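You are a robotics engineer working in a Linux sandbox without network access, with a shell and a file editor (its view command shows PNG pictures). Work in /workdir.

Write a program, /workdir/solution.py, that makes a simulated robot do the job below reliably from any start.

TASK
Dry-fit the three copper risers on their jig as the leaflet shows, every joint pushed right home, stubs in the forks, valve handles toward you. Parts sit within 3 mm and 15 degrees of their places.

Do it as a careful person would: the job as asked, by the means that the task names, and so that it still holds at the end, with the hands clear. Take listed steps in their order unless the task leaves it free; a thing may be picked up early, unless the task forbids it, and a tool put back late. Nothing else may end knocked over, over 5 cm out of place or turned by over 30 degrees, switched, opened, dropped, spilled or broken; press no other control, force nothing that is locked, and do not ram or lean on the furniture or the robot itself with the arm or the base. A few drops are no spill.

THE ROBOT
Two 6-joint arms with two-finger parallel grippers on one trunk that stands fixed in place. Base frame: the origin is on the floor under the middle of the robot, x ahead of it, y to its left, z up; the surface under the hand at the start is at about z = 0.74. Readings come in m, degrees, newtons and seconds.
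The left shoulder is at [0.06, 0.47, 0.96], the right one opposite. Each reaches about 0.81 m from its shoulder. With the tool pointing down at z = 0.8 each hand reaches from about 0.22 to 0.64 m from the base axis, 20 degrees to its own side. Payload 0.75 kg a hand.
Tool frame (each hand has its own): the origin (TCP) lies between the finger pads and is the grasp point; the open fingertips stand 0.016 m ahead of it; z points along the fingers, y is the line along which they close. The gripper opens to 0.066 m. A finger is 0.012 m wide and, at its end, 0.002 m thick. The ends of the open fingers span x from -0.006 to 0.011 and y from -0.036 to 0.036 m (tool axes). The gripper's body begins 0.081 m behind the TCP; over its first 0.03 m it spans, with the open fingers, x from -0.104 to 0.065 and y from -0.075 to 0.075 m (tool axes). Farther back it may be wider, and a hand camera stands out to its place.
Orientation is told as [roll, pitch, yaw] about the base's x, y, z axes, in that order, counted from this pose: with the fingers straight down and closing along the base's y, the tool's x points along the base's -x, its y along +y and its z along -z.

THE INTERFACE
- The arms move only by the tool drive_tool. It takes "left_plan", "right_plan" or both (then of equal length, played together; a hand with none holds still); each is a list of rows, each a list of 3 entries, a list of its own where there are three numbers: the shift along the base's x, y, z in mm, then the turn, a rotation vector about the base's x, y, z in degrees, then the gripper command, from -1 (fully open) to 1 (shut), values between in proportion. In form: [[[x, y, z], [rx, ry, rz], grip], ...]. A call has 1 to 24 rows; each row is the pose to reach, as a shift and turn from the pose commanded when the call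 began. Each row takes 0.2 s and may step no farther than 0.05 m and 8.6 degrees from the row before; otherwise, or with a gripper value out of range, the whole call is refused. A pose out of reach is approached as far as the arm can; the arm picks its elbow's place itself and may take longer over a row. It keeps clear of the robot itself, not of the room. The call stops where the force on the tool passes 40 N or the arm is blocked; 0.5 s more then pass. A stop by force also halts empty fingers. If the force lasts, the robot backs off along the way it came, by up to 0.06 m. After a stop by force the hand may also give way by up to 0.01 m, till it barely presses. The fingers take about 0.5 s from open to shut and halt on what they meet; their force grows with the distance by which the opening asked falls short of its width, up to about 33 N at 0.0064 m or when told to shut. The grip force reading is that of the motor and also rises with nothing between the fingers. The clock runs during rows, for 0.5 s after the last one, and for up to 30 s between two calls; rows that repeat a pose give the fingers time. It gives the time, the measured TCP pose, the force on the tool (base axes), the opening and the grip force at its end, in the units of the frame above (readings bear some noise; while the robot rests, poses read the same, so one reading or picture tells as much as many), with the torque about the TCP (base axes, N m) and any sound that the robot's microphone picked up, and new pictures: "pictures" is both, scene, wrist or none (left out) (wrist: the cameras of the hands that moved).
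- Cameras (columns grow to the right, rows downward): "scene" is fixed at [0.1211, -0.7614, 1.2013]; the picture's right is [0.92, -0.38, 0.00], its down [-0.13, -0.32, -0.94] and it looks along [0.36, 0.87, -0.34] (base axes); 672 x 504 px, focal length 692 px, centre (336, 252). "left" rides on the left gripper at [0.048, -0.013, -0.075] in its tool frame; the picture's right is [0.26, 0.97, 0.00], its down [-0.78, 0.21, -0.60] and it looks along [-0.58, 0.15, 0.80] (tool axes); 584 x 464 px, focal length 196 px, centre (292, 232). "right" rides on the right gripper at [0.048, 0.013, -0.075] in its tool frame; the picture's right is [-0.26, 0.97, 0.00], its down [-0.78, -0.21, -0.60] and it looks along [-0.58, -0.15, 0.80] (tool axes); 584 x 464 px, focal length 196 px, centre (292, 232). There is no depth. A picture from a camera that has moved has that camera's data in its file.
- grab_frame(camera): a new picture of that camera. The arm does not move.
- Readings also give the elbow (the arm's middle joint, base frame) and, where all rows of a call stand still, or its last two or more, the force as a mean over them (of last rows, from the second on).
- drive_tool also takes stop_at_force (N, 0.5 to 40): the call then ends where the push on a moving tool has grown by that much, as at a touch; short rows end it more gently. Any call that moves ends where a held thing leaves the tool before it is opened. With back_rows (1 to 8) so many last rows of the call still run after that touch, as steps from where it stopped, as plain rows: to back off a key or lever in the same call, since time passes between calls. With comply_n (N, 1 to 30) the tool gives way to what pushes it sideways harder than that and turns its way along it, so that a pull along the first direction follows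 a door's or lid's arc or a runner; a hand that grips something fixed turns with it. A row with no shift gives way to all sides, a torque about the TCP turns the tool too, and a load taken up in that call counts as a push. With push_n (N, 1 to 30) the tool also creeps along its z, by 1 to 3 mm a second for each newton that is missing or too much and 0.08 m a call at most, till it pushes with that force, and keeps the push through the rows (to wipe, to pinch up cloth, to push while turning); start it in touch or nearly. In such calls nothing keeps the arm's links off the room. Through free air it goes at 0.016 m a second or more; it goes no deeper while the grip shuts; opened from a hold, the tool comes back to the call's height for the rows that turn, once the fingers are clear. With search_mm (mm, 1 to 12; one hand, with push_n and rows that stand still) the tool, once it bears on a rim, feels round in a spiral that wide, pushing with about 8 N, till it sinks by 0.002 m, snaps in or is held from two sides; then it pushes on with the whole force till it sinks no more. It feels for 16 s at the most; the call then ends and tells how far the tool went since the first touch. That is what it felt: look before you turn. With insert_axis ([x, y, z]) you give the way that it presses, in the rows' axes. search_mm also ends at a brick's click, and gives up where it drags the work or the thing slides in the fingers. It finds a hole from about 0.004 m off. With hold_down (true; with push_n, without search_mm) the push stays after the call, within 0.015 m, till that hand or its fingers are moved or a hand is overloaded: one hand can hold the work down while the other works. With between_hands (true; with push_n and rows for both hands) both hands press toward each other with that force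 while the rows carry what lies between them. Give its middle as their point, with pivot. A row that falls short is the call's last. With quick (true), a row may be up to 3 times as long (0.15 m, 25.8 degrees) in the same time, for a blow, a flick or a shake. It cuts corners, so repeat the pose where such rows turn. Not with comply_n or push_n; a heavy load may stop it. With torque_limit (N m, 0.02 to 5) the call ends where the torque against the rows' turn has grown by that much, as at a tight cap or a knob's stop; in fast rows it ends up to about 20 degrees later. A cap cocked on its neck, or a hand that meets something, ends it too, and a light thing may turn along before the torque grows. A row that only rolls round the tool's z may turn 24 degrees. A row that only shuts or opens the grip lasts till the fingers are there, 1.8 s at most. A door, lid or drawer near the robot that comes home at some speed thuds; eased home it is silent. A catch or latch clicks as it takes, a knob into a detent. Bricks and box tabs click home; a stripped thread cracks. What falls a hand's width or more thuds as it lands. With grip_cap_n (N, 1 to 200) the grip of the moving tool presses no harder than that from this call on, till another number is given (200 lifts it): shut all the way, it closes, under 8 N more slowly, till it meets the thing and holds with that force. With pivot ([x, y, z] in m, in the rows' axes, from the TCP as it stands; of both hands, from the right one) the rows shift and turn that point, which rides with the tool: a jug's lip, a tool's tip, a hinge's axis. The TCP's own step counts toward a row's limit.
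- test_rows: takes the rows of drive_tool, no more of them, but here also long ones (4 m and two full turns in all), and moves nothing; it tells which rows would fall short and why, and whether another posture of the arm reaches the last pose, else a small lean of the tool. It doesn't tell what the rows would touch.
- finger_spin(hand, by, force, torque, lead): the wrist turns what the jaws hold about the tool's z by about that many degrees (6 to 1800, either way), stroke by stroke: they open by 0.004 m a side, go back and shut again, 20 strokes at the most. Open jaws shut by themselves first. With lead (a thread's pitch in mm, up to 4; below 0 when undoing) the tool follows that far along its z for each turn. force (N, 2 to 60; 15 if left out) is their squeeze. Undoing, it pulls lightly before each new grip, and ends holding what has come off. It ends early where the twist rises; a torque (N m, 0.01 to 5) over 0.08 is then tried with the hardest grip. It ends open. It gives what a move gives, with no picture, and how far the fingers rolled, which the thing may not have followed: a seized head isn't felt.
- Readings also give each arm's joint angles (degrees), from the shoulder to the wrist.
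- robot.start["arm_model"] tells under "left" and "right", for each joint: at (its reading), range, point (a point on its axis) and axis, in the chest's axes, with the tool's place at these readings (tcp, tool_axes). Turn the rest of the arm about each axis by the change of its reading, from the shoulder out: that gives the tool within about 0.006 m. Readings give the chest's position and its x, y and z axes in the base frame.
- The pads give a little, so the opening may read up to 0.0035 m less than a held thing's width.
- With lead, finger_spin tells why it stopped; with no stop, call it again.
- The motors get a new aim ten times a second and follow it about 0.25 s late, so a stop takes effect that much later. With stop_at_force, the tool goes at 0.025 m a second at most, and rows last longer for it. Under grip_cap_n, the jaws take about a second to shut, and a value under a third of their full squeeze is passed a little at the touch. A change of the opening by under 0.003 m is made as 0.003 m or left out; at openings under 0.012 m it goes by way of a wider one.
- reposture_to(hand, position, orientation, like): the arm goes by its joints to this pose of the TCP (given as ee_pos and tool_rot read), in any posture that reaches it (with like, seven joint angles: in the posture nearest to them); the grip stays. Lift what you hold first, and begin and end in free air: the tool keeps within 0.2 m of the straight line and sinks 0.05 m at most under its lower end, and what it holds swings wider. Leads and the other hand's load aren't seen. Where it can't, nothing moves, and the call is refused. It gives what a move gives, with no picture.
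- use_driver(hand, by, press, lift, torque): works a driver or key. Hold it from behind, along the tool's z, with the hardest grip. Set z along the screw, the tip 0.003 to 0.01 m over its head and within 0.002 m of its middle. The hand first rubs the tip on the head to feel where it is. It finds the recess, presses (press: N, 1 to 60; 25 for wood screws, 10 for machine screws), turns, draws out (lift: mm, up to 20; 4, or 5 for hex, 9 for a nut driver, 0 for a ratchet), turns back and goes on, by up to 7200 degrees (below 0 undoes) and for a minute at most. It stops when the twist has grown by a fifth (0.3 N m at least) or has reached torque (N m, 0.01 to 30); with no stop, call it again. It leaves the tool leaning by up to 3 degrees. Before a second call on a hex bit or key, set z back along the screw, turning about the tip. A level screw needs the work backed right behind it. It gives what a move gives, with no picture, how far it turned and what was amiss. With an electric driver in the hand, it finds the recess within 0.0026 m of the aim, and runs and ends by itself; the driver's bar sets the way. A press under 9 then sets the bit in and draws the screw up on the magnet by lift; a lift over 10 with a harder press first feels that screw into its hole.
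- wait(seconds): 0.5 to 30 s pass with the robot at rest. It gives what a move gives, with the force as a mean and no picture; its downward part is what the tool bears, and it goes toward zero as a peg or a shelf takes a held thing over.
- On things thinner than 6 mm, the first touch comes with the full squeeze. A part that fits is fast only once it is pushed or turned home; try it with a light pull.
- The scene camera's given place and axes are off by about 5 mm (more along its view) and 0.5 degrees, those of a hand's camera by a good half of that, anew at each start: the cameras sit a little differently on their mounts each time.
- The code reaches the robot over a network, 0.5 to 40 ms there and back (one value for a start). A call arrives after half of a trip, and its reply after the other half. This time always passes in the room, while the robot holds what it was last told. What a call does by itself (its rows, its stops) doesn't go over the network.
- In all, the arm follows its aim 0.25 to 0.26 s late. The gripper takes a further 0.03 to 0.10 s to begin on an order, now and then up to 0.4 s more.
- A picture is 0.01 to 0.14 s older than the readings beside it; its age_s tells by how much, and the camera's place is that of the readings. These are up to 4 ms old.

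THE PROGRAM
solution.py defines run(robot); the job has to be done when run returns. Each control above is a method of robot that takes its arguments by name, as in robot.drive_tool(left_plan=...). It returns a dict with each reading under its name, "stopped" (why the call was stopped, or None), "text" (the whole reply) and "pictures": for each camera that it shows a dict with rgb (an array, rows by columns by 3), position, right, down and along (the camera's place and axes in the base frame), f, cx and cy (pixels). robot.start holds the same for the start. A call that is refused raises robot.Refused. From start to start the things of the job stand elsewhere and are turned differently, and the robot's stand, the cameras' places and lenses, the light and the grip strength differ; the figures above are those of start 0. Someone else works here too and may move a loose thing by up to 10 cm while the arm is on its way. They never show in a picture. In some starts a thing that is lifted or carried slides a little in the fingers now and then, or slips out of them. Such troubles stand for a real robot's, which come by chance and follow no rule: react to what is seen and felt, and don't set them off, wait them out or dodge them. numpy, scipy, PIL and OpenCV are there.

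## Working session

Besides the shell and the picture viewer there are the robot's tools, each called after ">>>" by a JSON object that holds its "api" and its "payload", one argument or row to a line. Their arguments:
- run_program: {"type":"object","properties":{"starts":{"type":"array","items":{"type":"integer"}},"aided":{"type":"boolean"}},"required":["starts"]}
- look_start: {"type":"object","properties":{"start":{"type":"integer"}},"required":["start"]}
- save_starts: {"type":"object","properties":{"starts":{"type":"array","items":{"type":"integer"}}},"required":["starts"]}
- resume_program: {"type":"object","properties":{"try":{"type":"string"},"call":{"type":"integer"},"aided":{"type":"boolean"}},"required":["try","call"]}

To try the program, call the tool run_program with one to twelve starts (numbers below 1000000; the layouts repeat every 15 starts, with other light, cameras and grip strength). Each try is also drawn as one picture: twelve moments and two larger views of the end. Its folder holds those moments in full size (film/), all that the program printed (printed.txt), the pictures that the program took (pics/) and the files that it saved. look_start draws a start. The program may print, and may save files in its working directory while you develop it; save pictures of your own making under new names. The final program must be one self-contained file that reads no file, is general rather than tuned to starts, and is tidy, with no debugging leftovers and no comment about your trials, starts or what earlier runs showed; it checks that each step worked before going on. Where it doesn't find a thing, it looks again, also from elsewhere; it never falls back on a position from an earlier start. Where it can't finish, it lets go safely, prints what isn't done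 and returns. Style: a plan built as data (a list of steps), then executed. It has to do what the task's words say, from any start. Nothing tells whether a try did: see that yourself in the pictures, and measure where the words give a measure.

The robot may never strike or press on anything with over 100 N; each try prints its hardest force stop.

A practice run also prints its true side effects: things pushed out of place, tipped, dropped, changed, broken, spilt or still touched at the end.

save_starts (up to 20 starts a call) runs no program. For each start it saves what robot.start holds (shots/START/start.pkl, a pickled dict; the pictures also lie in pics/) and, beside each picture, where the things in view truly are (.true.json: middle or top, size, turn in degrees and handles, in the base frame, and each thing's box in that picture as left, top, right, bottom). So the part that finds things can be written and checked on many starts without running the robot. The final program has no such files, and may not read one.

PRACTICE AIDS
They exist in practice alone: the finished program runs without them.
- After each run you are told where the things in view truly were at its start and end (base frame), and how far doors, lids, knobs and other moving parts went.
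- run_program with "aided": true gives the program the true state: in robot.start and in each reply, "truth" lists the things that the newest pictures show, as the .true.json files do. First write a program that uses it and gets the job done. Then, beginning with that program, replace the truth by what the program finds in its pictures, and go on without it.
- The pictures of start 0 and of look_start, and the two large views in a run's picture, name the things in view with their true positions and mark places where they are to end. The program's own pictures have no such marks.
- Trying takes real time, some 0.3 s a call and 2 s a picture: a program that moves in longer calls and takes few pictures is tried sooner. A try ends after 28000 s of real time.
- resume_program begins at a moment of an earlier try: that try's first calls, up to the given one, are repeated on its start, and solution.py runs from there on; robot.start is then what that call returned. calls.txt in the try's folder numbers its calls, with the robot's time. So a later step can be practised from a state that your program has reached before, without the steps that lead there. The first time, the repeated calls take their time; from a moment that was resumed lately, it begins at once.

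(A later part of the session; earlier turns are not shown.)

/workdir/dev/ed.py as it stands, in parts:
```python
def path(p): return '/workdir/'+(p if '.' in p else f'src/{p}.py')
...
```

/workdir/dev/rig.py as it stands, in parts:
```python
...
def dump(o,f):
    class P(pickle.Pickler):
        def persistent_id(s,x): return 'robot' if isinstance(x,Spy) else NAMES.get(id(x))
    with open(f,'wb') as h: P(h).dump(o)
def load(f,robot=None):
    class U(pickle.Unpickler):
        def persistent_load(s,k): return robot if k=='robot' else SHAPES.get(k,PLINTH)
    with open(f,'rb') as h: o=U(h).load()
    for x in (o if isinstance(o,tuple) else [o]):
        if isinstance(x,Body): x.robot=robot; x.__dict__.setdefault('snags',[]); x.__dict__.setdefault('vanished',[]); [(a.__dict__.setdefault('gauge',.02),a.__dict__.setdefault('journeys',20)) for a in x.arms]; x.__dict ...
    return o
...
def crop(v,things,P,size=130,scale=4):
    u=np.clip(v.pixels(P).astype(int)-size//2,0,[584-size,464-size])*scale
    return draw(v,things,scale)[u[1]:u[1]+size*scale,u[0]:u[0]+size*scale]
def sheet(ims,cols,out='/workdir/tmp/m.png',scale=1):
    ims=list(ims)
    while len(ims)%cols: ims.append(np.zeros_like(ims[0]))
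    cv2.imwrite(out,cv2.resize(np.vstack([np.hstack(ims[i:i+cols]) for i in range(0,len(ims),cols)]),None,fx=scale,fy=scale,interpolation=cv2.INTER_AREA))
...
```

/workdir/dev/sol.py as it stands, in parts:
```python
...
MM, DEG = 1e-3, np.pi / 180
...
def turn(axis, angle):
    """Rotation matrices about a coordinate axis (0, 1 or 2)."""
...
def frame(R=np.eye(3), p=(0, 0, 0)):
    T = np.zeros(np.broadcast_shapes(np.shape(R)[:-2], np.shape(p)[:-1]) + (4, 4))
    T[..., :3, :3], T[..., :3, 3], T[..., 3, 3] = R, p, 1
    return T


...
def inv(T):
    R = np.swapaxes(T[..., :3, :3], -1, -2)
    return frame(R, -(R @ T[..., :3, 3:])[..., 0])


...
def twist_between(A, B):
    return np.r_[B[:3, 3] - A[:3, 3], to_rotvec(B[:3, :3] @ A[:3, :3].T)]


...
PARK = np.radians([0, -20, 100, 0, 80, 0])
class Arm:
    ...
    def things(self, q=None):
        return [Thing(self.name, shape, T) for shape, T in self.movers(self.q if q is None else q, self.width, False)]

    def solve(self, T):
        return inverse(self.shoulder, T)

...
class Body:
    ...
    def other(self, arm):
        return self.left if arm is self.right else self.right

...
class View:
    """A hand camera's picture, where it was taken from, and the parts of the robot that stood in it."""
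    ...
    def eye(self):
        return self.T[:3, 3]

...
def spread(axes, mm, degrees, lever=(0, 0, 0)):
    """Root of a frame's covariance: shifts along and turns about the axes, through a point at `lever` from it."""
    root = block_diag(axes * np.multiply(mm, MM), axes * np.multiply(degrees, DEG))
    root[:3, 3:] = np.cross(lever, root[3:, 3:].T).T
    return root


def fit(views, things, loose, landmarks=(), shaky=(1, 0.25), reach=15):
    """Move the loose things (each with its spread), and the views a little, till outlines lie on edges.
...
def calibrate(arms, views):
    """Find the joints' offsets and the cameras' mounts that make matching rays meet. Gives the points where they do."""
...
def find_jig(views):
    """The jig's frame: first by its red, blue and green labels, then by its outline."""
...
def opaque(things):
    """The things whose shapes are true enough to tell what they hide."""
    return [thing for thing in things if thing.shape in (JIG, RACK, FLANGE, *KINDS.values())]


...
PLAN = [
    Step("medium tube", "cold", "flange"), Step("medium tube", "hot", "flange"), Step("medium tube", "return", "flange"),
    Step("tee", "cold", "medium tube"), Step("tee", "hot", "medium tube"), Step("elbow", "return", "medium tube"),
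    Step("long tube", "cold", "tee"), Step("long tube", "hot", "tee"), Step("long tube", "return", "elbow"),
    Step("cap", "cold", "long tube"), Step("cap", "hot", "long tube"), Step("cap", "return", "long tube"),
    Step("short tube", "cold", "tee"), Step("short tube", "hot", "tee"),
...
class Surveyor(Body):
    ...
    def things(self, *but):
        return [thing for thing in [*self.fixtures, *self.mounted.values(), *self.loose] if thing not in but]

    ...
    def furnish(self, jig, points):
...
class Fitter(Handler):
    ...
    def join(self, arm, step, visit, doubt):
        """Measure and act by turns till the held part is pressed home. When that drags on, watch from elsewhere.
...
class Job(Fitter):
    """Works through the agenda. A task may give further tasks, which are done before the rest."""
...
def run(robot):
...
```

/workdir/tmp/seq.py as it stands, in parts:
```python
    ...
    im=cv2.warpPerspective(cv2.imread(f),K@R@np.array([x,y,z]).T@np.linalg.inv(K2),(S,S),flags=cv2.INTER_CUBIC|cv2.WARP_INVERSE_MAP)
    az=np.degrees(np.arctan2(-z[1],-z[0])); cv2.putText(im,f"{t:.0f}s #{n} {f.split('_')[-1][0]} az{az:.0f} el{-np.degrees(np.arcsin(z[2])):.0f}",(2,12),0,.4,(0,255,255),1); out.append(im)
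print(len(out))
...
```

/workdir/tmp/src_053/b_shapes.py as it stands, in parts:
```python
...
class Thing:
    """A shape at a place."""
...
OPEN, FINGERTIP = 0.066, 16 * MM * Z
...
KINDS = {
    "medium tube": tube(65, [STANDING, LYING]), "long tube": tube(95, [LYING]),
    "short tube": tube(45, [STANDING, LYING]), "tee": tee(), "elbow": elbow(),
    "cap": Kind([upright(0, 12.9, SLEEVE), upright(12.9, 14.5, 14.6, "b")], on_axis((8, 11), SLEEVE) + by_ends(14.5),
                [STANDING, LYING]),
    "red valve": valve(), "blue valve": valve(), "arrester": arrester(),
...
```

```bash
cd /workdir; cat dev/rig.py; sed -n 1,400p src/b_shapes.py | grep -n -A75 "^class Kind" | cut -c1-200
```

```text
import pickle,sys,time,traceback,os
import numpy as np, cv2
import sol
from sol import *
np.set_printoptions(suppress=True,linewidth=220,precision=2)
SHAPES={**KINDS,**{k:v for k,v in vars(sol).items() if isinstance(v,Shape)},**{f'n{i}':v for i,v in enumerate(NEIGHBOURS)},'f0':FINGERS[0],'f1':FINGERS[1]}
NAMES={id(v):k for k,v in SHAPES.items()}
def dump(o,f):
    class P(pickle.Pickler):
        def persistent_id(s,x): return 'robot' if isinstance(x,Spy) else NAMES.get(id(x))
    with open(f,'wb') as h: P(h).dump(o)
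def load(f,robot=None):
    class U(pickle.Unpickler):
        def persistent_load(s,k): return robot if k=='robot' else SHAPES.get(k,PLINTH)
    with open(f,'rb') as h: o=U(h).load()
    for x in (o if isinstance(o,tuple) else [o]):
        if isinstance(x,Body): x.robot=robot; x.__dict__.setdefault('snags',[]); x.__dict__.setdefault('vanished',[]); [(a.__dict__.setdefault('gauge',.02),a.__dict__.setdefault('journeys',20)) for a in x.arms]; x.__dict__.setdefault('errand',None)
    return o
def _state(v): return {k:x for k,x in v.__dict__.items() if k not in('tones','unscreened','colours')}
Thing.landmark=property(lambda t:t.name in('jig','flange'),lambda t,v:None)
View.__getstate__=_state
class Spy:
    "logs every call"
    def __init__(s,robot):
        s.robot=robot; s.Refused=robot.Refused; s.start=robot.start; s.t0=time.time()
        s.n=0; s.last=s.start; s.seen=s.start.get('truth',[]); s.out=open('exp.txt','w'); s.log=[]
    def __getattr__(s,name):
        def call(**k):
            r=getattr(s.robot,name)(**k); s.n+=1; s.seen=r.get('truth') or s.seen
            s.log.append((name,k,{a:b for a,b in r.items() if a!='pictures'}))
            if 'left_ee_pos' in r: s.last=r
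            snd=[l for l in r['text'].split('\n') if any(w in l for w in ('sound','click','thud','heard','stopped','reach','left the'))]
            if snd: s.say('   !!',snd)
            return r
        return call
    def say(s,*a): print(f'[{s.n} {time.time()-s.t0:.0f}s]',*a,file=s.out,flush=True)
    def truth(s,name,p):
        T=[t for t in s.seen if name in t['name']]
        if not T: return None
        t=min(T,key=lambda t:np.linalg.norm(np.array(t['centre'])-p)); return t['centre'],t['tilt'],t['yaw']
    def save(s,o,name): dump(o,f'{name}.pkl'); s.say('checkpoint',name)
    def close(s): pickle.dump(s.log,open('log.pkl','wb')); s.out.close()
def draw(v,things,scale=2,col=(0,255,255)):
    im=cv2.resize(v.rgb[...,::-1],None,fx=scale,fy=scale,interpolation=cv2.INTER_CUBIC)
    for t in things:
        e=(t.landmark or isinstance(t.shape,Kind)) and v.edges(t,things,1,1.5*MM)
        if e:
            for u in ((v.pixels(e[0])+.5)*scale).astype(int): im[u[1],u[0]]=col
    return im
def crop(v,things,P,size=130,scale=4):
    u=np.clip(v.pixels(P).astype(int)-size//2,0,[584-size,464-size])*scale
    return draw(v,things,scale)[u[1]:u[1]+size*scale,u[0]:u[0]+size*scale]
def sheet(ims,cols,out='/workdir/tmp/m.png',scale=1):
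    ims=list(ims)
    while len(ims)%cols: ims.append(np.zeros_like(ims[0]))
    cv2.imwrite(out,cv2.resize(np.vstack([np.hstack(ims[i:i+cols]) for i in range(0,len(ims),cols)]),None,fx=scale,fy=scale,interpolation=cv2.INTER_AREA))
def full(v,things,scale=1.3):
    im=cv2.resize(v.rgb[...,::-1],None,fx=scale,fy=scale,interpolation=cv2.INTER_CUBIC)
    for t in things:
        e=(t.landmark or isinstance(t.shape,Kind)) and v.edges(t,things,1,2.5*MM)
        if e:
            for u in ((v.pixels(e[0])+.5)*scale).astype(int): im[u[1]:u[1]+2,u[0]:u[0]+2]=(255,255,0) if t.landmark else (255,0,255)
    return im
def rel(j,p): return (apply(inv(j.jig.T),p)/MM).round().astype(int).tolist()
def tool(T):
    z=T[:3,2]; az=np.arctan2(z[1],z[0]); tilt=np.arccos(-z[2]); R=leaning(az,tilt,0).T@T[:3,:3]
    return f"az{az/DEG:.0f}/t{tilt/DEG:.0f}/r{np.arctan2(R[1,0],R[0,0])/DEG:.0f}"
def told(j,part,m):
    g=part.shape.grasps[m.grasp]; v=m.visits[-1]
    return f"{part.name}@{rel(j,part.middle)[:2]} {m.arm.name[0].upper()} c{m.cost:.1f} hold{(g.middle/MM).round().astype(int).tolist()} d{norm(g.middle-g.tool[:3,3])/MM:.0f} "+' > '.join(tool(v.tool) for v in m.visits)+(f' STAGE{rel(j,apply(v.pose,part.shape.middle))}' if len(v.way)<=2 else '')+''.join(f' BLOCK {b.name}' for v in m.visits for b in v.blockers)
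236:class Kind(Shape):
237-    """A kind of part. Its origin is the middle of the end that goes on first, and it goes on along its -z.
238-
239-    `holds` are the places to take it by (middle, axis, width, the hand's turns round the axis, cost),
240-    `flip` turns it into its own likeness, and `rests` are the ways it stands or lies on the bench.
241-    """
242-
243-    def __init__(self, solids, holds, rests, flip=None, round=True):
244-        super().__init__(*solids)
245-        self.holds, self.round = holds, round
246-        self.likenesses = np.array([np.eye(4)] + ([] if flip is None else [flip]))
247-        self.rests = [frame(R, -(R @ self.middle) * (1, 1, 0) - Z * (self.skin @ R[2]).min()) for R in rests]
248-
249-    def spins_freely(self, T):
250-        """Whether turning the part about the vertical changes nothing."""
251-        return self.round and abs(T[2, 2]) > 0.9
252-
253-    @cached_property
254-    def grasps(self):
255-        """The ways to hold the part with no other touch: tool frame, width held, and the middle of the hold."""
256-        rows = []
257-        for middle, axis, diameter, spins, cost in self.holds:
258-            spin, lean, past = grid(0 if self.round else spins, np.arange(-170, 181, 10), (2, 8, 12))
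259-            R = swing(Z, axis) @ turn(2, spin * DEG) @ leaning(0, lean * DEG, 0)
260-            rows += [(T, diameter * MM, middle * MM, cost) for T in frame(R, (middle - R[:, :, 2] * past[:, None]) * MM)]
261-        grasps = np.rec.array(rows, dtype=[("tool", float, (4, 4)), ("width", float),
262-                                           ("middle", float, 3), ("cost", float)])
263-        for back, wider, need in ((0, 0, -0.3), (0, 10, 2), (15, 10, 2), (30, 10, 2)):
264-            movers = hand(grasps.tool @ shift(-back * MM * Z), grasps.width + wider * MM)
265-            grasps = grasps[clearance(movers, [Thing("", self, np.eye(4))], 3 * MM) > need * MM]
266-        return grasps
267-
268-    @cached_property
269-    def carrying(self):
270-        """What each grasp costs for carrying: a shallow hold, a hold far from the middle."""
271-        grasps = self.grasps
272-        shallow = norm(grasps.middle - grasps.tool[:, :3, 3]) / (14 * MM)
273-        return grasps.cost + shallow ** 2 + norm(grasps.middle - self.middle) / (60 * MM)
274-
275-    @cached_property
276-    def joining(self):
277-        """What each grasp costs at a joint: also a long lever, and a poor view of the joint from the hand's camera."""
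278-        grasps = self.grasps
279-        eyes = placed(grasps.tool, EYE)
280-        toward = unit(eyes * (1, 1, 0) + 1e-6)
281-        probes = np.stack([(10 * np.cos(a) * toward + 10 * np.sin(a) * np.cross(Z, toward) + z * Z) * MM
282-                           for a in (-1.3, 0, 1.3) for z in (3, -5)], 1)
283-        local = placed(inv(grasps.tool)[:, None], probes)
284-        unseen = (hidden(local, EYE, fingers(np.median(grasps.width)), 2 * MM)
285-                  | (angle_between(local - EYE, GAZE) > 47 * DEG)
286-                  | self.hides(np.eye(4), probes, eyes[:, None], -1.5 * MM))
287-        return (self.carrying + norm(grasps.middle) / (18 * MM) + 4 * grasps.tool[:, 2, 1] ** 2
288-                + 4 * unseen.mean(1) + 3 * unit(eyes)[:, 2] ** 4)
289-
290-
291-STANDING, LYING, FLAT = np.eye(3), turn(1, np.pi / 2), turn(0, np.pi / 2)
292-ALL_ROUND = np.arange(0, 360, 15)
293-
294-
295-def on_axis(heights, diameter, cost=0):
296-    return [(z * Z, Z, diameter, ALL_ROUND, cost) for z in heights]
297-
298-
299-def by_ends(length):
300-    """The hold across both ends of a short part, for when its sides are hemmed in."""
301-    return [(length / 2 * Z, Y, length, 0, 6)] * (length < 50)
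302-
303-
304-def end_for_end(length):
305-    return frame(turn(0, np.pi), length * MM * Z)
306-
307-
308-def tube(length, rests):
309-    holds = on_axis(np.arange(length - 6, 10, -7), PIPE) + on_axis([length - 2.5], PIPE, 4) + by_ends(length)
310-    return Kind([upright(0, length, PIPE, "sabAB", BORE)], holds, rests, end_for_end(length))
311-
```

```bash
cd /workdir; sed -n 311,392p src/b_shapes.py; cat > dev/after.py <<'EOF'
"rebuild the views of an unaided run from its pictures"
from rig import *
import glob,json
class Fake:
    def __init__(s,start): s.start=start
def rebuild(run):
    n=int(run.split('start')[1]); f=f'/workdir/runs/{run}/job.pkl'
    calls=[l.split() for l in open(f'/workdir/runs/{run}/calls.txt')]
    G=[(int(c[0]),float(c[1])) for c in calls if c[3]=='grab_frame']
    F=sorted((f for f in glob.glob(f'/workdir/runs/{run}/pics/*.png') if not f.split('/')[-1].startswith('000')),key=lambda f:int(f.split('/')[-1].split('_')[0]))
    j=load(f) if os.path.exists(f) else Job(Fake(pickle.load(open(f'/workdir/shots/{n}/start.pkl','rb'))))
    def view(i,width=None):
        c=json.load(open(F[i][:-4]+'.json')); c['rgb']=cv2.imread(F[i])[...,::-1].copy()
        arm=j.left if 'left' in F[i] else j.right
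        T=frame(Rotation.from_matrix(np.array([c[k] for k in('right','down','along')]).T).as_matrix(),c['position'])@inv(arm.lens)
        o=j.other(arm); o.counted=PARK; arm.counted=arm.solve(T); arm.width=width or OPEN
        v=View(c,arm,o); v.n,v.t=G[i]; return v
    if not os.path.exists(f):
        V=[view(i) for i in range(20)]; P=calibrate(j.arms,V); j.furnish(find_jig(V),P); j.robot=None; dump(j,f)
    return j,view,{g[0]:i for i,g in enumerate(G)},G
EOF
cat > tmp/v102.py <<'EOF'
import sys; sys.path.insert(0,'/workdir/dev')
from after import *
j,view,I,G=rebuild('053_start102'); print(j.jig.T[:3,3])
for s in PLAN: j.mounted[s.key]=Thing(s.part,KINDS[s.part],j.places[s.key])
key=('hot','red valve'); p=j.mounted[key]; place=j.places[key]; ims=[]
for ns,w in (((819,820),.037),((855,),.03),((894,895),.03),((906,910),.03),((951,),.03),((964,968),.03)):
  V=[view(I[n],w) for n in ns]; T0=[v.T for v in V]; row=[]
  for yaw in (0,-15,-30,15):
    for v,T in zip(V,T0): v.T=T
    p.T=place@frame(turn(2,yaw*DEG))
    for _ in range(2):
      sh=fit(V,opaque(j.things()),{p:spread(np.eye(3),1.5,(2,3,4),p.middle-p.T[:3,3])},j.landmarks)[p]
    row.append(f'{yaw}:{twist_between(place,p.T)[5]/DEG:.0f}/{sh:.2f}')
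    if yaw==0: ims+=[crop(v,opaque(j.things()),p.middle,170,2) for v in V]
  print(ns,*row)
sheet(ims,5)
EOF
OMP_NUM_THREADS=1 python3 tmp/v102.py
```

```text
def tee():
    return Kind([upright(0, SOCKET, SLEEVE, "saA", 16), upright(SOCKET, 50 - SOCKET, 16.2, "s"),
                 upright(50 - SOCKET, 50, SLEEVE, "sbB", 16), Rod((0, 0, 25), (SOCKET - 25, 0, 25), 16.2, "s"),
                 Rod((SOCKET - 25, 0, 25), (-25, 0, 25), SLEEVE, "sbB", 16)],
                on_axis((6, 44), SLEEVE) + [(np.array([-19, 0, 25]), X, SLEEVE, ALL_ROUND, 0)],
                [FLAT, STANDING], end_for_end(50), False)


def elbow():
    t, r = np.linspace(0, np.pi / 2, 5), LEG - SOCKET
    bend = np.c_[r * np.cos(t) - r, 0 * t, SOCKET + r * np.sin(t)]
    return Kind([upright(0, SOCKET, SLEEVE, "saA", 16), Rod((-r, 0, LEG), (-LEG, 0, LEG), SLEEVE, "sbB", 16)]
                + [Rod(a, b, 16.2, "s") for a, b in zip(bend, bend[1:])],
                on_axis([7], SLEEVE) + [(np.array([7 - LEG, 0, LEG]), X, SLEEVE, ALL_ROUND, 0)], [FLAT, turn(1, 129 * DEG)],
                frame(np.array([Z, -Y, X]), LEG * MM * (Z - X)), False)


def valve():
    wing = [(x, y * side, 24.5 + z * end) for side in (-1, 1) for end in (-1, 1) for x, y, z in (
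        (-18, 2.8, 0), (-21.8, 2.6, 19.4), (-23.6, 2.2, 21), (-32, 2.2, 21), (-34.4, 2.2, 19.8), (-35.3, 2.2, 17),
        (-33.6, 2.9, 17))]
    return Kind([upright(0, 14, 21.8, "sa"), upright(14, 27.8, 26, "sa"), lathe([(27.8, 29), (36.2, 29)], 6),
                 upright(36.2, 49, 21.8, "sbB", 19.3), cushion((-34, -15.5), (-7, 7), (17.5, 31.5), 1.5),
                 Hull(wing, sharp=np.pi)],
                on_axis((7, 43), 21.8) + on_axis([20], 25.5)
                + [(np.array([-29, 0, 38]), Z, 5.8, (0, 180), 0), (np.array([-11.2, 0, 24.5]), Z, 48.4, (90, 270), 3)],
                [STANDING, FLAT, FLAT.T], None, False)


def arrester():
    return Kind([upright(0, 23, 15.7, "sa"),
                 lathe([(22, 15), (26, 26.2), (71.2, 26.2), (76, 22.4), (78.5, 12.2), (79.3, 5)], 20)],
                on_axis((33, 42, 51, 60, 66), 26), [STANDING, LYING])


JIG = Shape(box((-80, 35), (-120, 120), (-BOARD, 0)), *[Rod((0, y, 0), (0, y, 4), 48, "b") for y in RISERS.values()],
            *[box((-50, -46), y + np.array(ys), zs) for y in RISERS.values()
              for ys, zs in (((-14, 14), (0, 79)), ((-14, -9), (79, 93)), ((9, 14), (79, 93)))])
PLATES = Shape(*[box(xs, (y - half, y + half), (-1, 0)) for y in RISERS.values()
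                 for xs, half in (((-76, -60), 27), ((-48, -28), 14))])
FLANGE = Shape(upright(4, COLLAR, 22.3, "sbB", 16))
FLANGES = {riser: shift(np.array([0, y, 25 - LEG if riser == "return" else 0]) * MM) for riser, y in RISERS.items()}
DEPTHS = {"medium tube": 11.7, "cap": 13.7}
TOPS = {"flange": COLLAR, "medium tube": 65, "long tube": 95, "short tube": 45, "tee": 50, "cap": 14.5,
        "red valve": 49, "blue valve": 49}
BRANCHES = {"tee": 25, "elbow": LEG}
KINDS = {
    "medium tube": tube(65, [STANDING, LYING]), "long tube": tube(95, [LYING]),
    "short tube": tube(45, [STANDING, LYING]), "tee": tee(), "elbow": elbow(),
    "cap": Kind([upright(0, 12.9, SLEEVE), upright(12.9, 14.5, 14.6, "b")], on_axis((8, 11), SLEEVE) + by_ends(14.5),
                [STANDING, LYING]),
    "red valve": valve(), "blue valve": valve(), "arrester": arrester(),
}


def depth(part):
    """How deep a part goes into its joint, by its name."""
    return DEPTHS.get(part, SOCKET) * MM


def outlet(base, part):
    """Where a part sits when it is home, in the frame of the one that takes it (both by name)."""
    if part == "long tube":
        return frame(turn(1, -np.pi / 2), np.array([SOCKET - BRANCHES[base], 0, BRANCHES[base]]) * MM)
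    return shift((TOPS[base] * MM - depth(part)) * Z)


# What stands fixed round the jig, in the jig's frame: the bench, the tube rack and cradle, and the next stations.
BENCH_HEIGHT = 0.74
BENCH = Shape(box((-312, 500), (-900, 900), (-60, -BOARD), False))
RACK = Shape(box((-155, 25), (152, 238), (-BOARD, 2)))
RACK_HOLES = shift(np.array([(x, y, -12.5) for x in (-137, -89, -41, 7) for y in (172, 218)]) * MM)
CRADLE = Shape(box((-125, 15), (-220, -160), (-20, -12)),
               *[box((x - 1.5, x + 1.5), (-214, -166), (-12, -7.5)) for x in (-112, -96.5, -63.5, -47.5, -15, 1)])
NEIGHBOURS = [Shape(box(xs, ys, (-BOARD, top), False)) for xs, ys, top in (
    ((-136, -10), (304, 357), 78), ((-10, 50), (304, 357), 28), ((-58, 58), (400, 700), 150), ((-180, -128), (380, 700), 60),
    ((-258, -222), (332, 700), 10), ((-270, -148), (-362, -260), 14), ((-200, 60), (-700, -380), 110))]
NEIGHBOURS += [Shape(Rod((x, -323, -BOARD), (x, -323, top), diameter, "")) for x, top, diameter in (
    (-81, 26, 44), (-1, 24, 46), (-1, 34, 34), (-1, 48, 20))]
PLINTH = Shape(box((-300, 205), (-700, 700), (0, 840), False))
[0.6  0.01 0.75]
(819, 820) 0:-7/0.49 -15:-24/0.67 -30:-24/0.68 15:19/0.47
(855,) 0:-5/0.53 -15:-24/0.74 -30:-24/0.75 15:22/0.52
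(894, 895) 0:2/0.49 -15:-26/0.70 -30:-26/0.70 15:26/0.49
(906, 910) 0:3/0.59 -15:-26/0.75 -30:-26/0.74 15:18/0.60
(951,) 0:-6/0.64 -15:-25/0.80 -30:-25/0.80 15:22/0.57
(964, 968) 0:-9/0.53 -15:-26/0.71 -30:-26/0.72 15:34/0.55
```

```bash
cd /workdir; awk '$4=="grab_frame" && $2>1470 && $2<1700{printf "%s:%s ",$1,$2}' runs/053_start102/calls.txt; cat > tmp/seq2.py <<'EOF'
"seq2.py run calls...: whole pictures"
import sys,glob,cv2,numpy as np
run=sys.argv[1]; calls=[l.split() for l in open(f'/workdir/runs/{run}/calls.txt')]
G=[(int(c[0]),float(c[1])) for c in calls if c[3]=='grab_frame']
F=sorted((f for f in glob.glob(f'/workdir/runs/{run}/pics/*.png') if not f.split('/')[-1].startswith('000')),key=lambda f:int(f.split('/')[-1].split('_')[0]))
t0,t1=map(float,sys.argv[2:4]); cols=int(sys.argv[4]); out=[]
for f,(n,t) in zip(F,G):
    if t0<=t<=t1:
        im=cv2.imread(f); w=1500//cols; im=cv2.resize(im,(w,w*464//584),interpolation=cv2.INTER_AREA); cv2.putText(im,f"{t:.0f}s #{n} {f.split('_')[-1][0]}",(2,14),0,.5,(0,255,255),1); out.append(im)
while len(out)%cols: out.append(0*out[0])
cv2.imwrite('/workdir/tmp/m.png',np.vstack([np.hstack(out[i:i+cols]) for i in range(0,len(out),cols)]))
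EOF
python3 tmp/seq2.py 053_start102 1480 1696 4
```

```text
697:1471.3 698:1471.3 702:1476.3 703:1476.4 707:1487.4 715:1507.1 717:1511.3 719:1514.2 721:1518.6 726:1533.9 736:1557.0 738:1560.4 740:1563.2 742:1568.7 747:1584.6 755:1603.7 756:1603.7 759:1608.2 760:1608.2 762:1610.5 763:1610.5 769:1622.7 770:1622.7 774:1628.9 775:1628.9 780:1641.1 795:1676.3 802:1694.7 803:1694.7 805:1697.2 806:1697.2 808:1699.6 809:1699.6 
```

View /workdir/tmp/m.png

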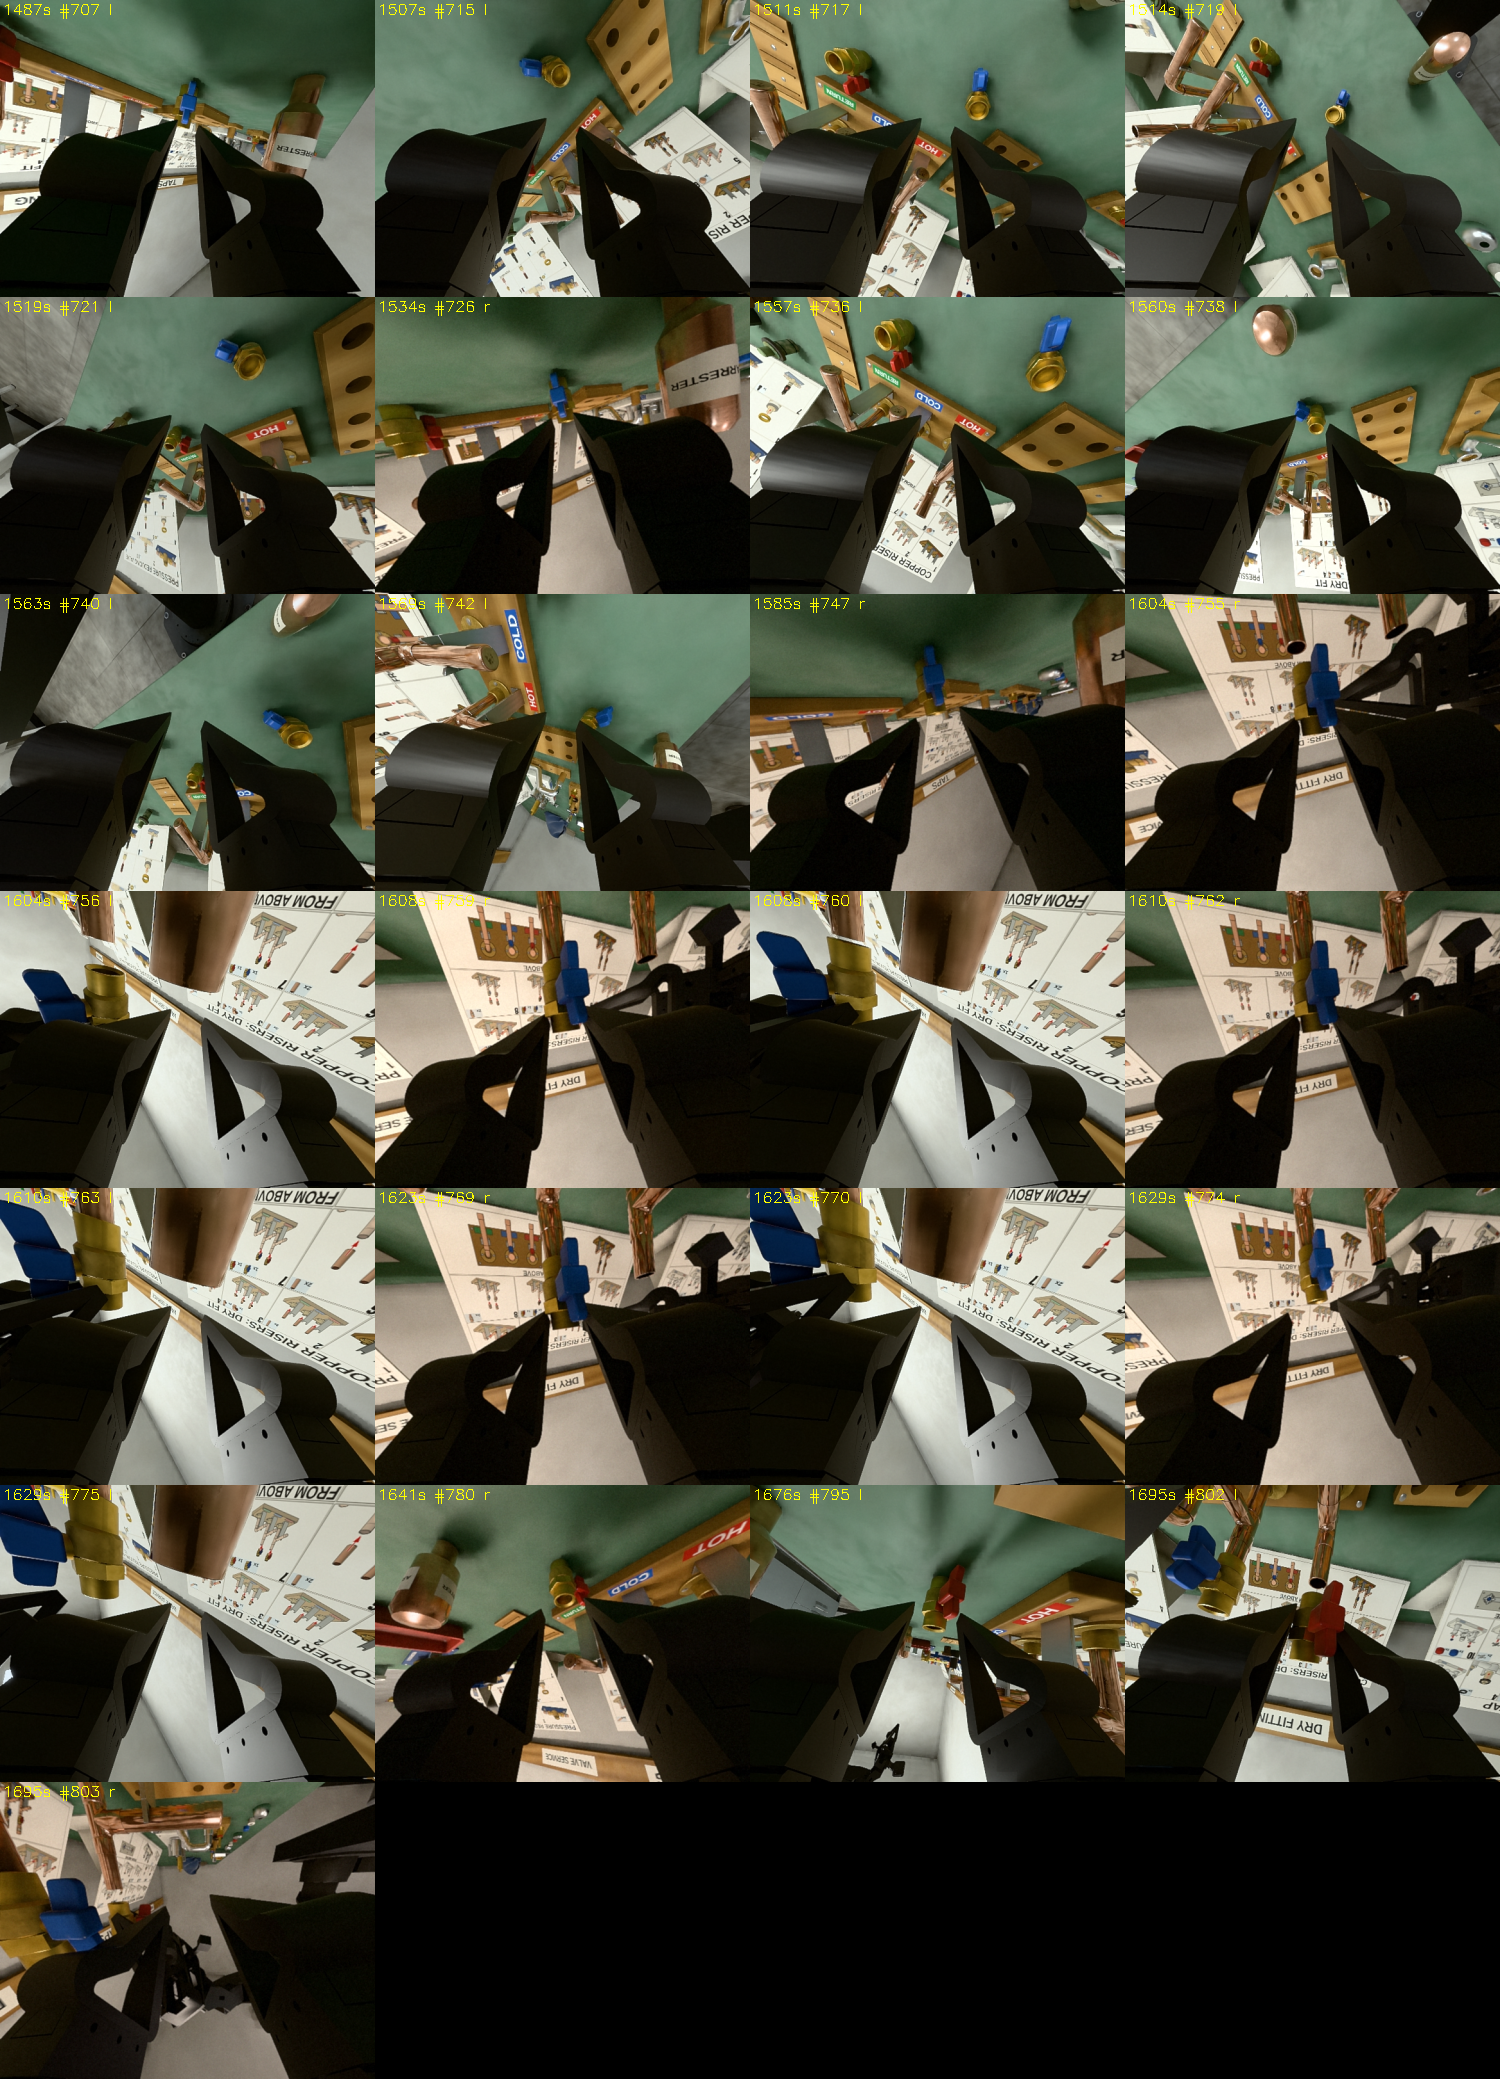

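```bash
cd /workdir; grep -h -A3 "hold\[-29" runs/0[45]*/exp.txt | grep -E "take|width|RECOV" | cut -c1-130 | head -40; ls runs/050_start78/fits | head -3; cat tmp/rf2.py | head -30
```

```text
[1081 2699s] take red valve@[-244, -9] L c7.5 hold[-29, 0, 38] d12 az-41/t60/r1 > az-1/t60/r-0
[1094 2713s] RECOVER None None
[787 2175s] take blue valve@[-206, 83] R c6.3 hold[-29, 0, 38] d12 az-10/t59/r-0 > az-1/t60/r-0
[798 2198s] RECOVER a blue valve is not where it was ['work', 'mount', 'fetch', 'take', 'grip']
[811 2236s] take blue valve@[-204, 82] R c10.2 hold[-29, 0, 38] d12 az-9/t60/r0 > az-1/t60/r-0
[820 2252s] RECOVER a blue valve is not where it was ['work', 'mount', 'fetch', 'take', 'grip']
[832 2300s] take blue valve@[-202, 82] R c6.3 hold[-29, 0, 38] d12 az-8/t31/r-180 > az79/t30/r179
[839 2317s]   width 0.0052
0070_sights.pkl
0083_sights.pkl
0094_measure.pkl
import sys; sys.path.insert(0,'/workdir/dev')
from rig import *
from trial import kind_of,_fit
ims=[]
for a in sys.argv[1:]:
    run,f=a.split(':'); import glob; fn=glob.glob(f'/workdir/runs/{run}/fits/{f}_*')[0]
    for rep in range(3):
        V,things,loose,a_,k,seen=load(fn)
        for v in V: v.rgb=cv2.imdecode(v.rgb,1)
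        T0={p:p.middle.copy() for p in loose}
        r=_fit(V,things,loose,*a_,**k); print(a,rep,[(p.name,round(r[p],2),((p.middle-T0[p])/MM).round(1).tolist()) for p in loose])
    p=list(loose)[-1]; th=list(things)+[t for t in loose if t not in things]
    ims+=[crop(v,th,p.T[:3,3],170,3) for v in V]
sheet(ims,4)
```

```bash
cd /workdir; grep -h -E "hold\[-29|hold\[-11|DONE" tmp/gh/a.txt tmp/gh/b.txt | cut -c1-130; cat tmp/p2.py; cat > tmp/vturn.py <<'EOF'
import sys,glob; sys.path.insert(0,'/workdir/dev')
from rig import *
def tries(V,things,p,angles):
    start=p.T; out=[]
    for a in angles:
        p.T=start@frame(turn(2,a*DEG)); s=fit(V,things,{p:spread(np.eye(3),2,(2,2,6))},shaky=(.01,.01))[p]
        out.append((s,(twist_between(start,p.T)[3:]@start[:3,2])/DEG))
    p.T=start; return out
fs=[f for f in sorted(glob.glob('/workdir/runs/0[45]*/fits/*_sights.pkl')+glob.glob('/workdir/runs/0[45]*/fits/*_fault.pkl')) if f[14:17]>='048'][int(sys.argv[1])::2]
for f in fs:
    V,things,loose,a,k,seen=load(f); p=list(loose)[-1]
    if 'valve' not in p.name: continue
    for v in V: v.rgb=cv2.imdecode(v.rgb,1)
    t=time.time(); T0=p.T; s0=fit(V,things,loose,*a,**k)[p]; d=(twist_between(T0,p.T)[3:]@T0[:3,2])/DEG; p.T=T0
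    r=tries(V,things,p,(0,-20,20,-40,40))
    print(f[14:25],f[-16:-4],p.name[:4],f'{s0:.2f}/{d:.0f} |',' '.join(f'{s:.2f}/{d:.0f}' for s,d in r),f'{time.time()-t:.1f}s','<<<' if abs(max(r)[1]-d)>6 else '',flush=True)
EOF
export OMP_NUM_THREADS=1; (timeout 400 python3 tmp/vturn.py 0 > tmp/vt0.txt 2>&1 &); timeout 400 python3 tmp/vturn.py 1 > tmp/vt1.txt 2>&1; sleep 5; cat tmp/vt0.txt tmp/vt1.txt | wc -l; cat tmp/vt0.txt tmp/vt1.txt | grep "<<<"; head -12 tmp/vt0.txt
```

```text
DONE 5 cpu 126 sim 896 {(28, True): 92, 't': 22.947273633999984, (28, False): 1, (15, True): 1}
DONE 9 cpu 83 sim 894 {(28, True): 96, 't': 21.074546353000272}
DONE 4 cpu 145 sim 874 {(28, True): 91, 't': 26.769434149999796, (28, False): 1, (15, False): 2, (8, True): 1}
DONE 0 cpu 124 sim 729 {(28, True): 80, 't': 20.06469921300021}
DONE 1 cpu 138 sim 808 {(28, True): 84, 't': 36.90957772999985, (28, False): 3, (15, False): 2, (8, False): 1}
DONE 2 cpu 139 sim 827 {(28, True): 89, 't': 17.73969037600034}
DONE 3 cpu 120 sim 703 {(28, True): 77, 't': 23.47943669299991, (28, False): 2, (15, True): 2}
DONE 6 cpu 160 sim 714 {(28, True): 81, 't': 17.974631525000405}
DONE 7 cpu 148 sim 864 {(28, True): 90, 't': 24.84358590999993, (28, False): 2, (15, True): 2}
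DONE 8 cpu 153 sim 847 {(28, True): 91, 't': 26.872617003999665, (28, False): 1, (15, False): 2, (8, True): 1}
DONE 10 cpu 190 sim 804 {(28, True): 84, 't': 21.72968594599996, (28, False): 1, (15, True): 1}
DONE 11 cpu 103 sim 805 {(28, True): 86, 't': 17.811789826000165}
DONE 12 cpu 119 sim 859 {(28, True): 91, 't': 20.05916161399955}
DONE 13 cpu 130 sim 842 {(28, True): 90, 't': 20.53065467199997}
DONE 14 cpu 118 sim 819 {(28, True): 88, 't': 21.69946334300016, (28, False): 1}
import sys; sys.path.insert(0,'/workdir/dev')
from ghost import *
for n in map(int,sys.argv[1:]):
    j=worldn(n); ghostly(j); print('LAYOUT',n,j.jig.T[:2,3]); t0=t=time.process_time()
    while j.tow(): pass
    j.make_room(); print(f'  room {time.process_time()-t:.1f}s')
    for step in PLAN:
        if step==PLAN[6]: t=time.process_time(); j.make_room(); print(f'  room2 {time.process_time()-t:.1f}s')
        for k in range(3):
            t=time.process_time()
            try: j.mount(step); print('  ',step.riser,step.part,f'{time.process_time()-t:.1f}s',flush=True); break
            except Trouble as e:
                print('  TROUBLE',step,e,traceback.format_exc().count('\n'),[f.name for f in traceback.extract_tb(e.__traceback__)],flush=True)
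                dump((j.arms,j.loose,j.mounted),f'/workdir/tmp/tr{n}.pkl')
                j.snags.append(j.errand)
                for a in j.arms:
                    if a.held: a.held.T=j.bench@shift((-.2,0,0))@a.held.shape.rests[0]; a.held=None
                    a.counted=PARK-a.offset
        else: j.mounted[step.key]=Thing(step.part,KINDS[step.part],j.places[step.key])
    pickle.dump(j.posts,open(f'/workdir/tmp/posts{n}.pkl','wb')); print('DONE',n,f'cpu {time.process_time()-t0:.0f} sim {j.rows*.2:.0f}',dict(j.routes))
65
048_start63 /0070_sights red  0.53/-2 | 0.53/-3 0.54/-19 0.58/16 0.67/-44 0.51/33 0.3s <<<
048_start63 /0733_sights red  0.55/0 | 0.72/10 0.48/-21 0.70/11 0.54/-46 0.60/38 0.2s <<<
049_start63 /0774_sights red  0.54/0 | 0.59/7 0.50/-23 0.66/15 0.50/-45 0.46/44 0.3s <<<
048_start63 /0070_sights red  0.53/-2 | 0.53/-3 0.54/-19 0.58/16 0.67/-44 0.51/33 0.3s <<<
048_start63 /0620_sights blue 0.76/2 | 0.76/2 0.76/-1 0.71/12 0.59/-37 0.64/49 0.2s 
048_start63 s/0661_fault blue 0.73/0 | 0.73/0 0.55/-9 0.63/4 0.52/-37 0.48/30 0.7s 
048_start63 /0733_sights red  0.55/0 | 0.72/10 0.48/-21 0.70/11 0.54/-46 0.60/38 0.2s <<<
048_start64 /1001_sights blue 0.81/0 | 0.81/0 0.59/-20 0.53/9 0.64/-47 0.45/39 0.2s 
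048_start64 s/1055_fault blue 0.76/1 | 0.77/1 0.56/-11 0.64/7 0.56/-37 0.52/47 0.8s 
048_start64 /1075_sights red  0.80/-0 | 0.79/-0 0.56/-11 0.62/5 0.45/-40 0.50/40 0.3s 
048_start64 s/1175_fault blue 0.79/1 | 0.79/1 0.53/-19 0.58/11 0.54/-52 0.51/47 0.9s 
048_start70 s/0692_fault blue 0.70/-0 | 0.70/-0 0.51/-9 0.54/3 0.50/-56 0.47/46 0.8s 
048_start70 s/0723_fault red  0.73/-0 | 0.73/-0 0.62/-4 0.57/7 0.51/-47 0.50/42 0.8s 
048_start70 s/0798_fault red  0.78/-1 | 0.77/-1 0.59/-19 0.56/13 0.59/-36 0.57/51 0.8s 
048_start73 /0871_sights blue 0.78/-1 | 0.79/-1 0.69/-11 0.62/22 0.60/-25 0.65/49 0.2s 
```

```bash
cd /workdir; cat > tmp/vt2.py <<'EOF'
import sys,glob; sys.path.insert(0,'/workdir/dev')
from rig import *
ims=[]
for f in ('048_start63/fits/0070','048_start63/fits/0733','049_start63/fits/0774'):
    V,things,loose,a,k,seen=load('/workdir/runs/'+f+'_sights.pkl'); p=list(loose)[-1]
    for v in V: v.rgb=cv2.imdecode(v.rgb,1)
    t=[t for t in seen if 'red-' in t['name']][0]; print(f,t['centre'],t['yaw'],t['tilt'],p.middle,np.degrees(np.arctan2(p.T[1,0],p.T[0,0]))-90,np.degrees(np.arccos(p.T[2,2])))
    start=p.T; ims.append(crop(V[0],things,p.middle,120,3))
    for an in (0,20,-40):
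        p.T=start@frame(turn(2,an*DEG)); s=fit(V,things,{p:spread(np.eye(3),2,(2,2,6))},shaky=(.01,.01))[p]; ims.append(crop(V[0],things,p.middle,120,3))
sheet(ims,4)
EOF
OMP_NUM_THREADS=1 python3 tmp/vt2.py
```

```text
048_start63/fits/0070 [0.443, -0.145, 0.765] 122.0 0 [ 0.44 -0.14  0.76] -193.90562628275313 0.23039256432304703
048_start63/fits/0733 [0.325, 0.073, 0.752] 127.0 86 [0.32 0.08 0.75] 56.417812352994844 88.1949357903089
049_start63/fits/0774 [0.293, -0.016, 0.752] -178.0 90 [ 0.29 -0.01  0.75] -268.1697983611021 90.17841956168914
```

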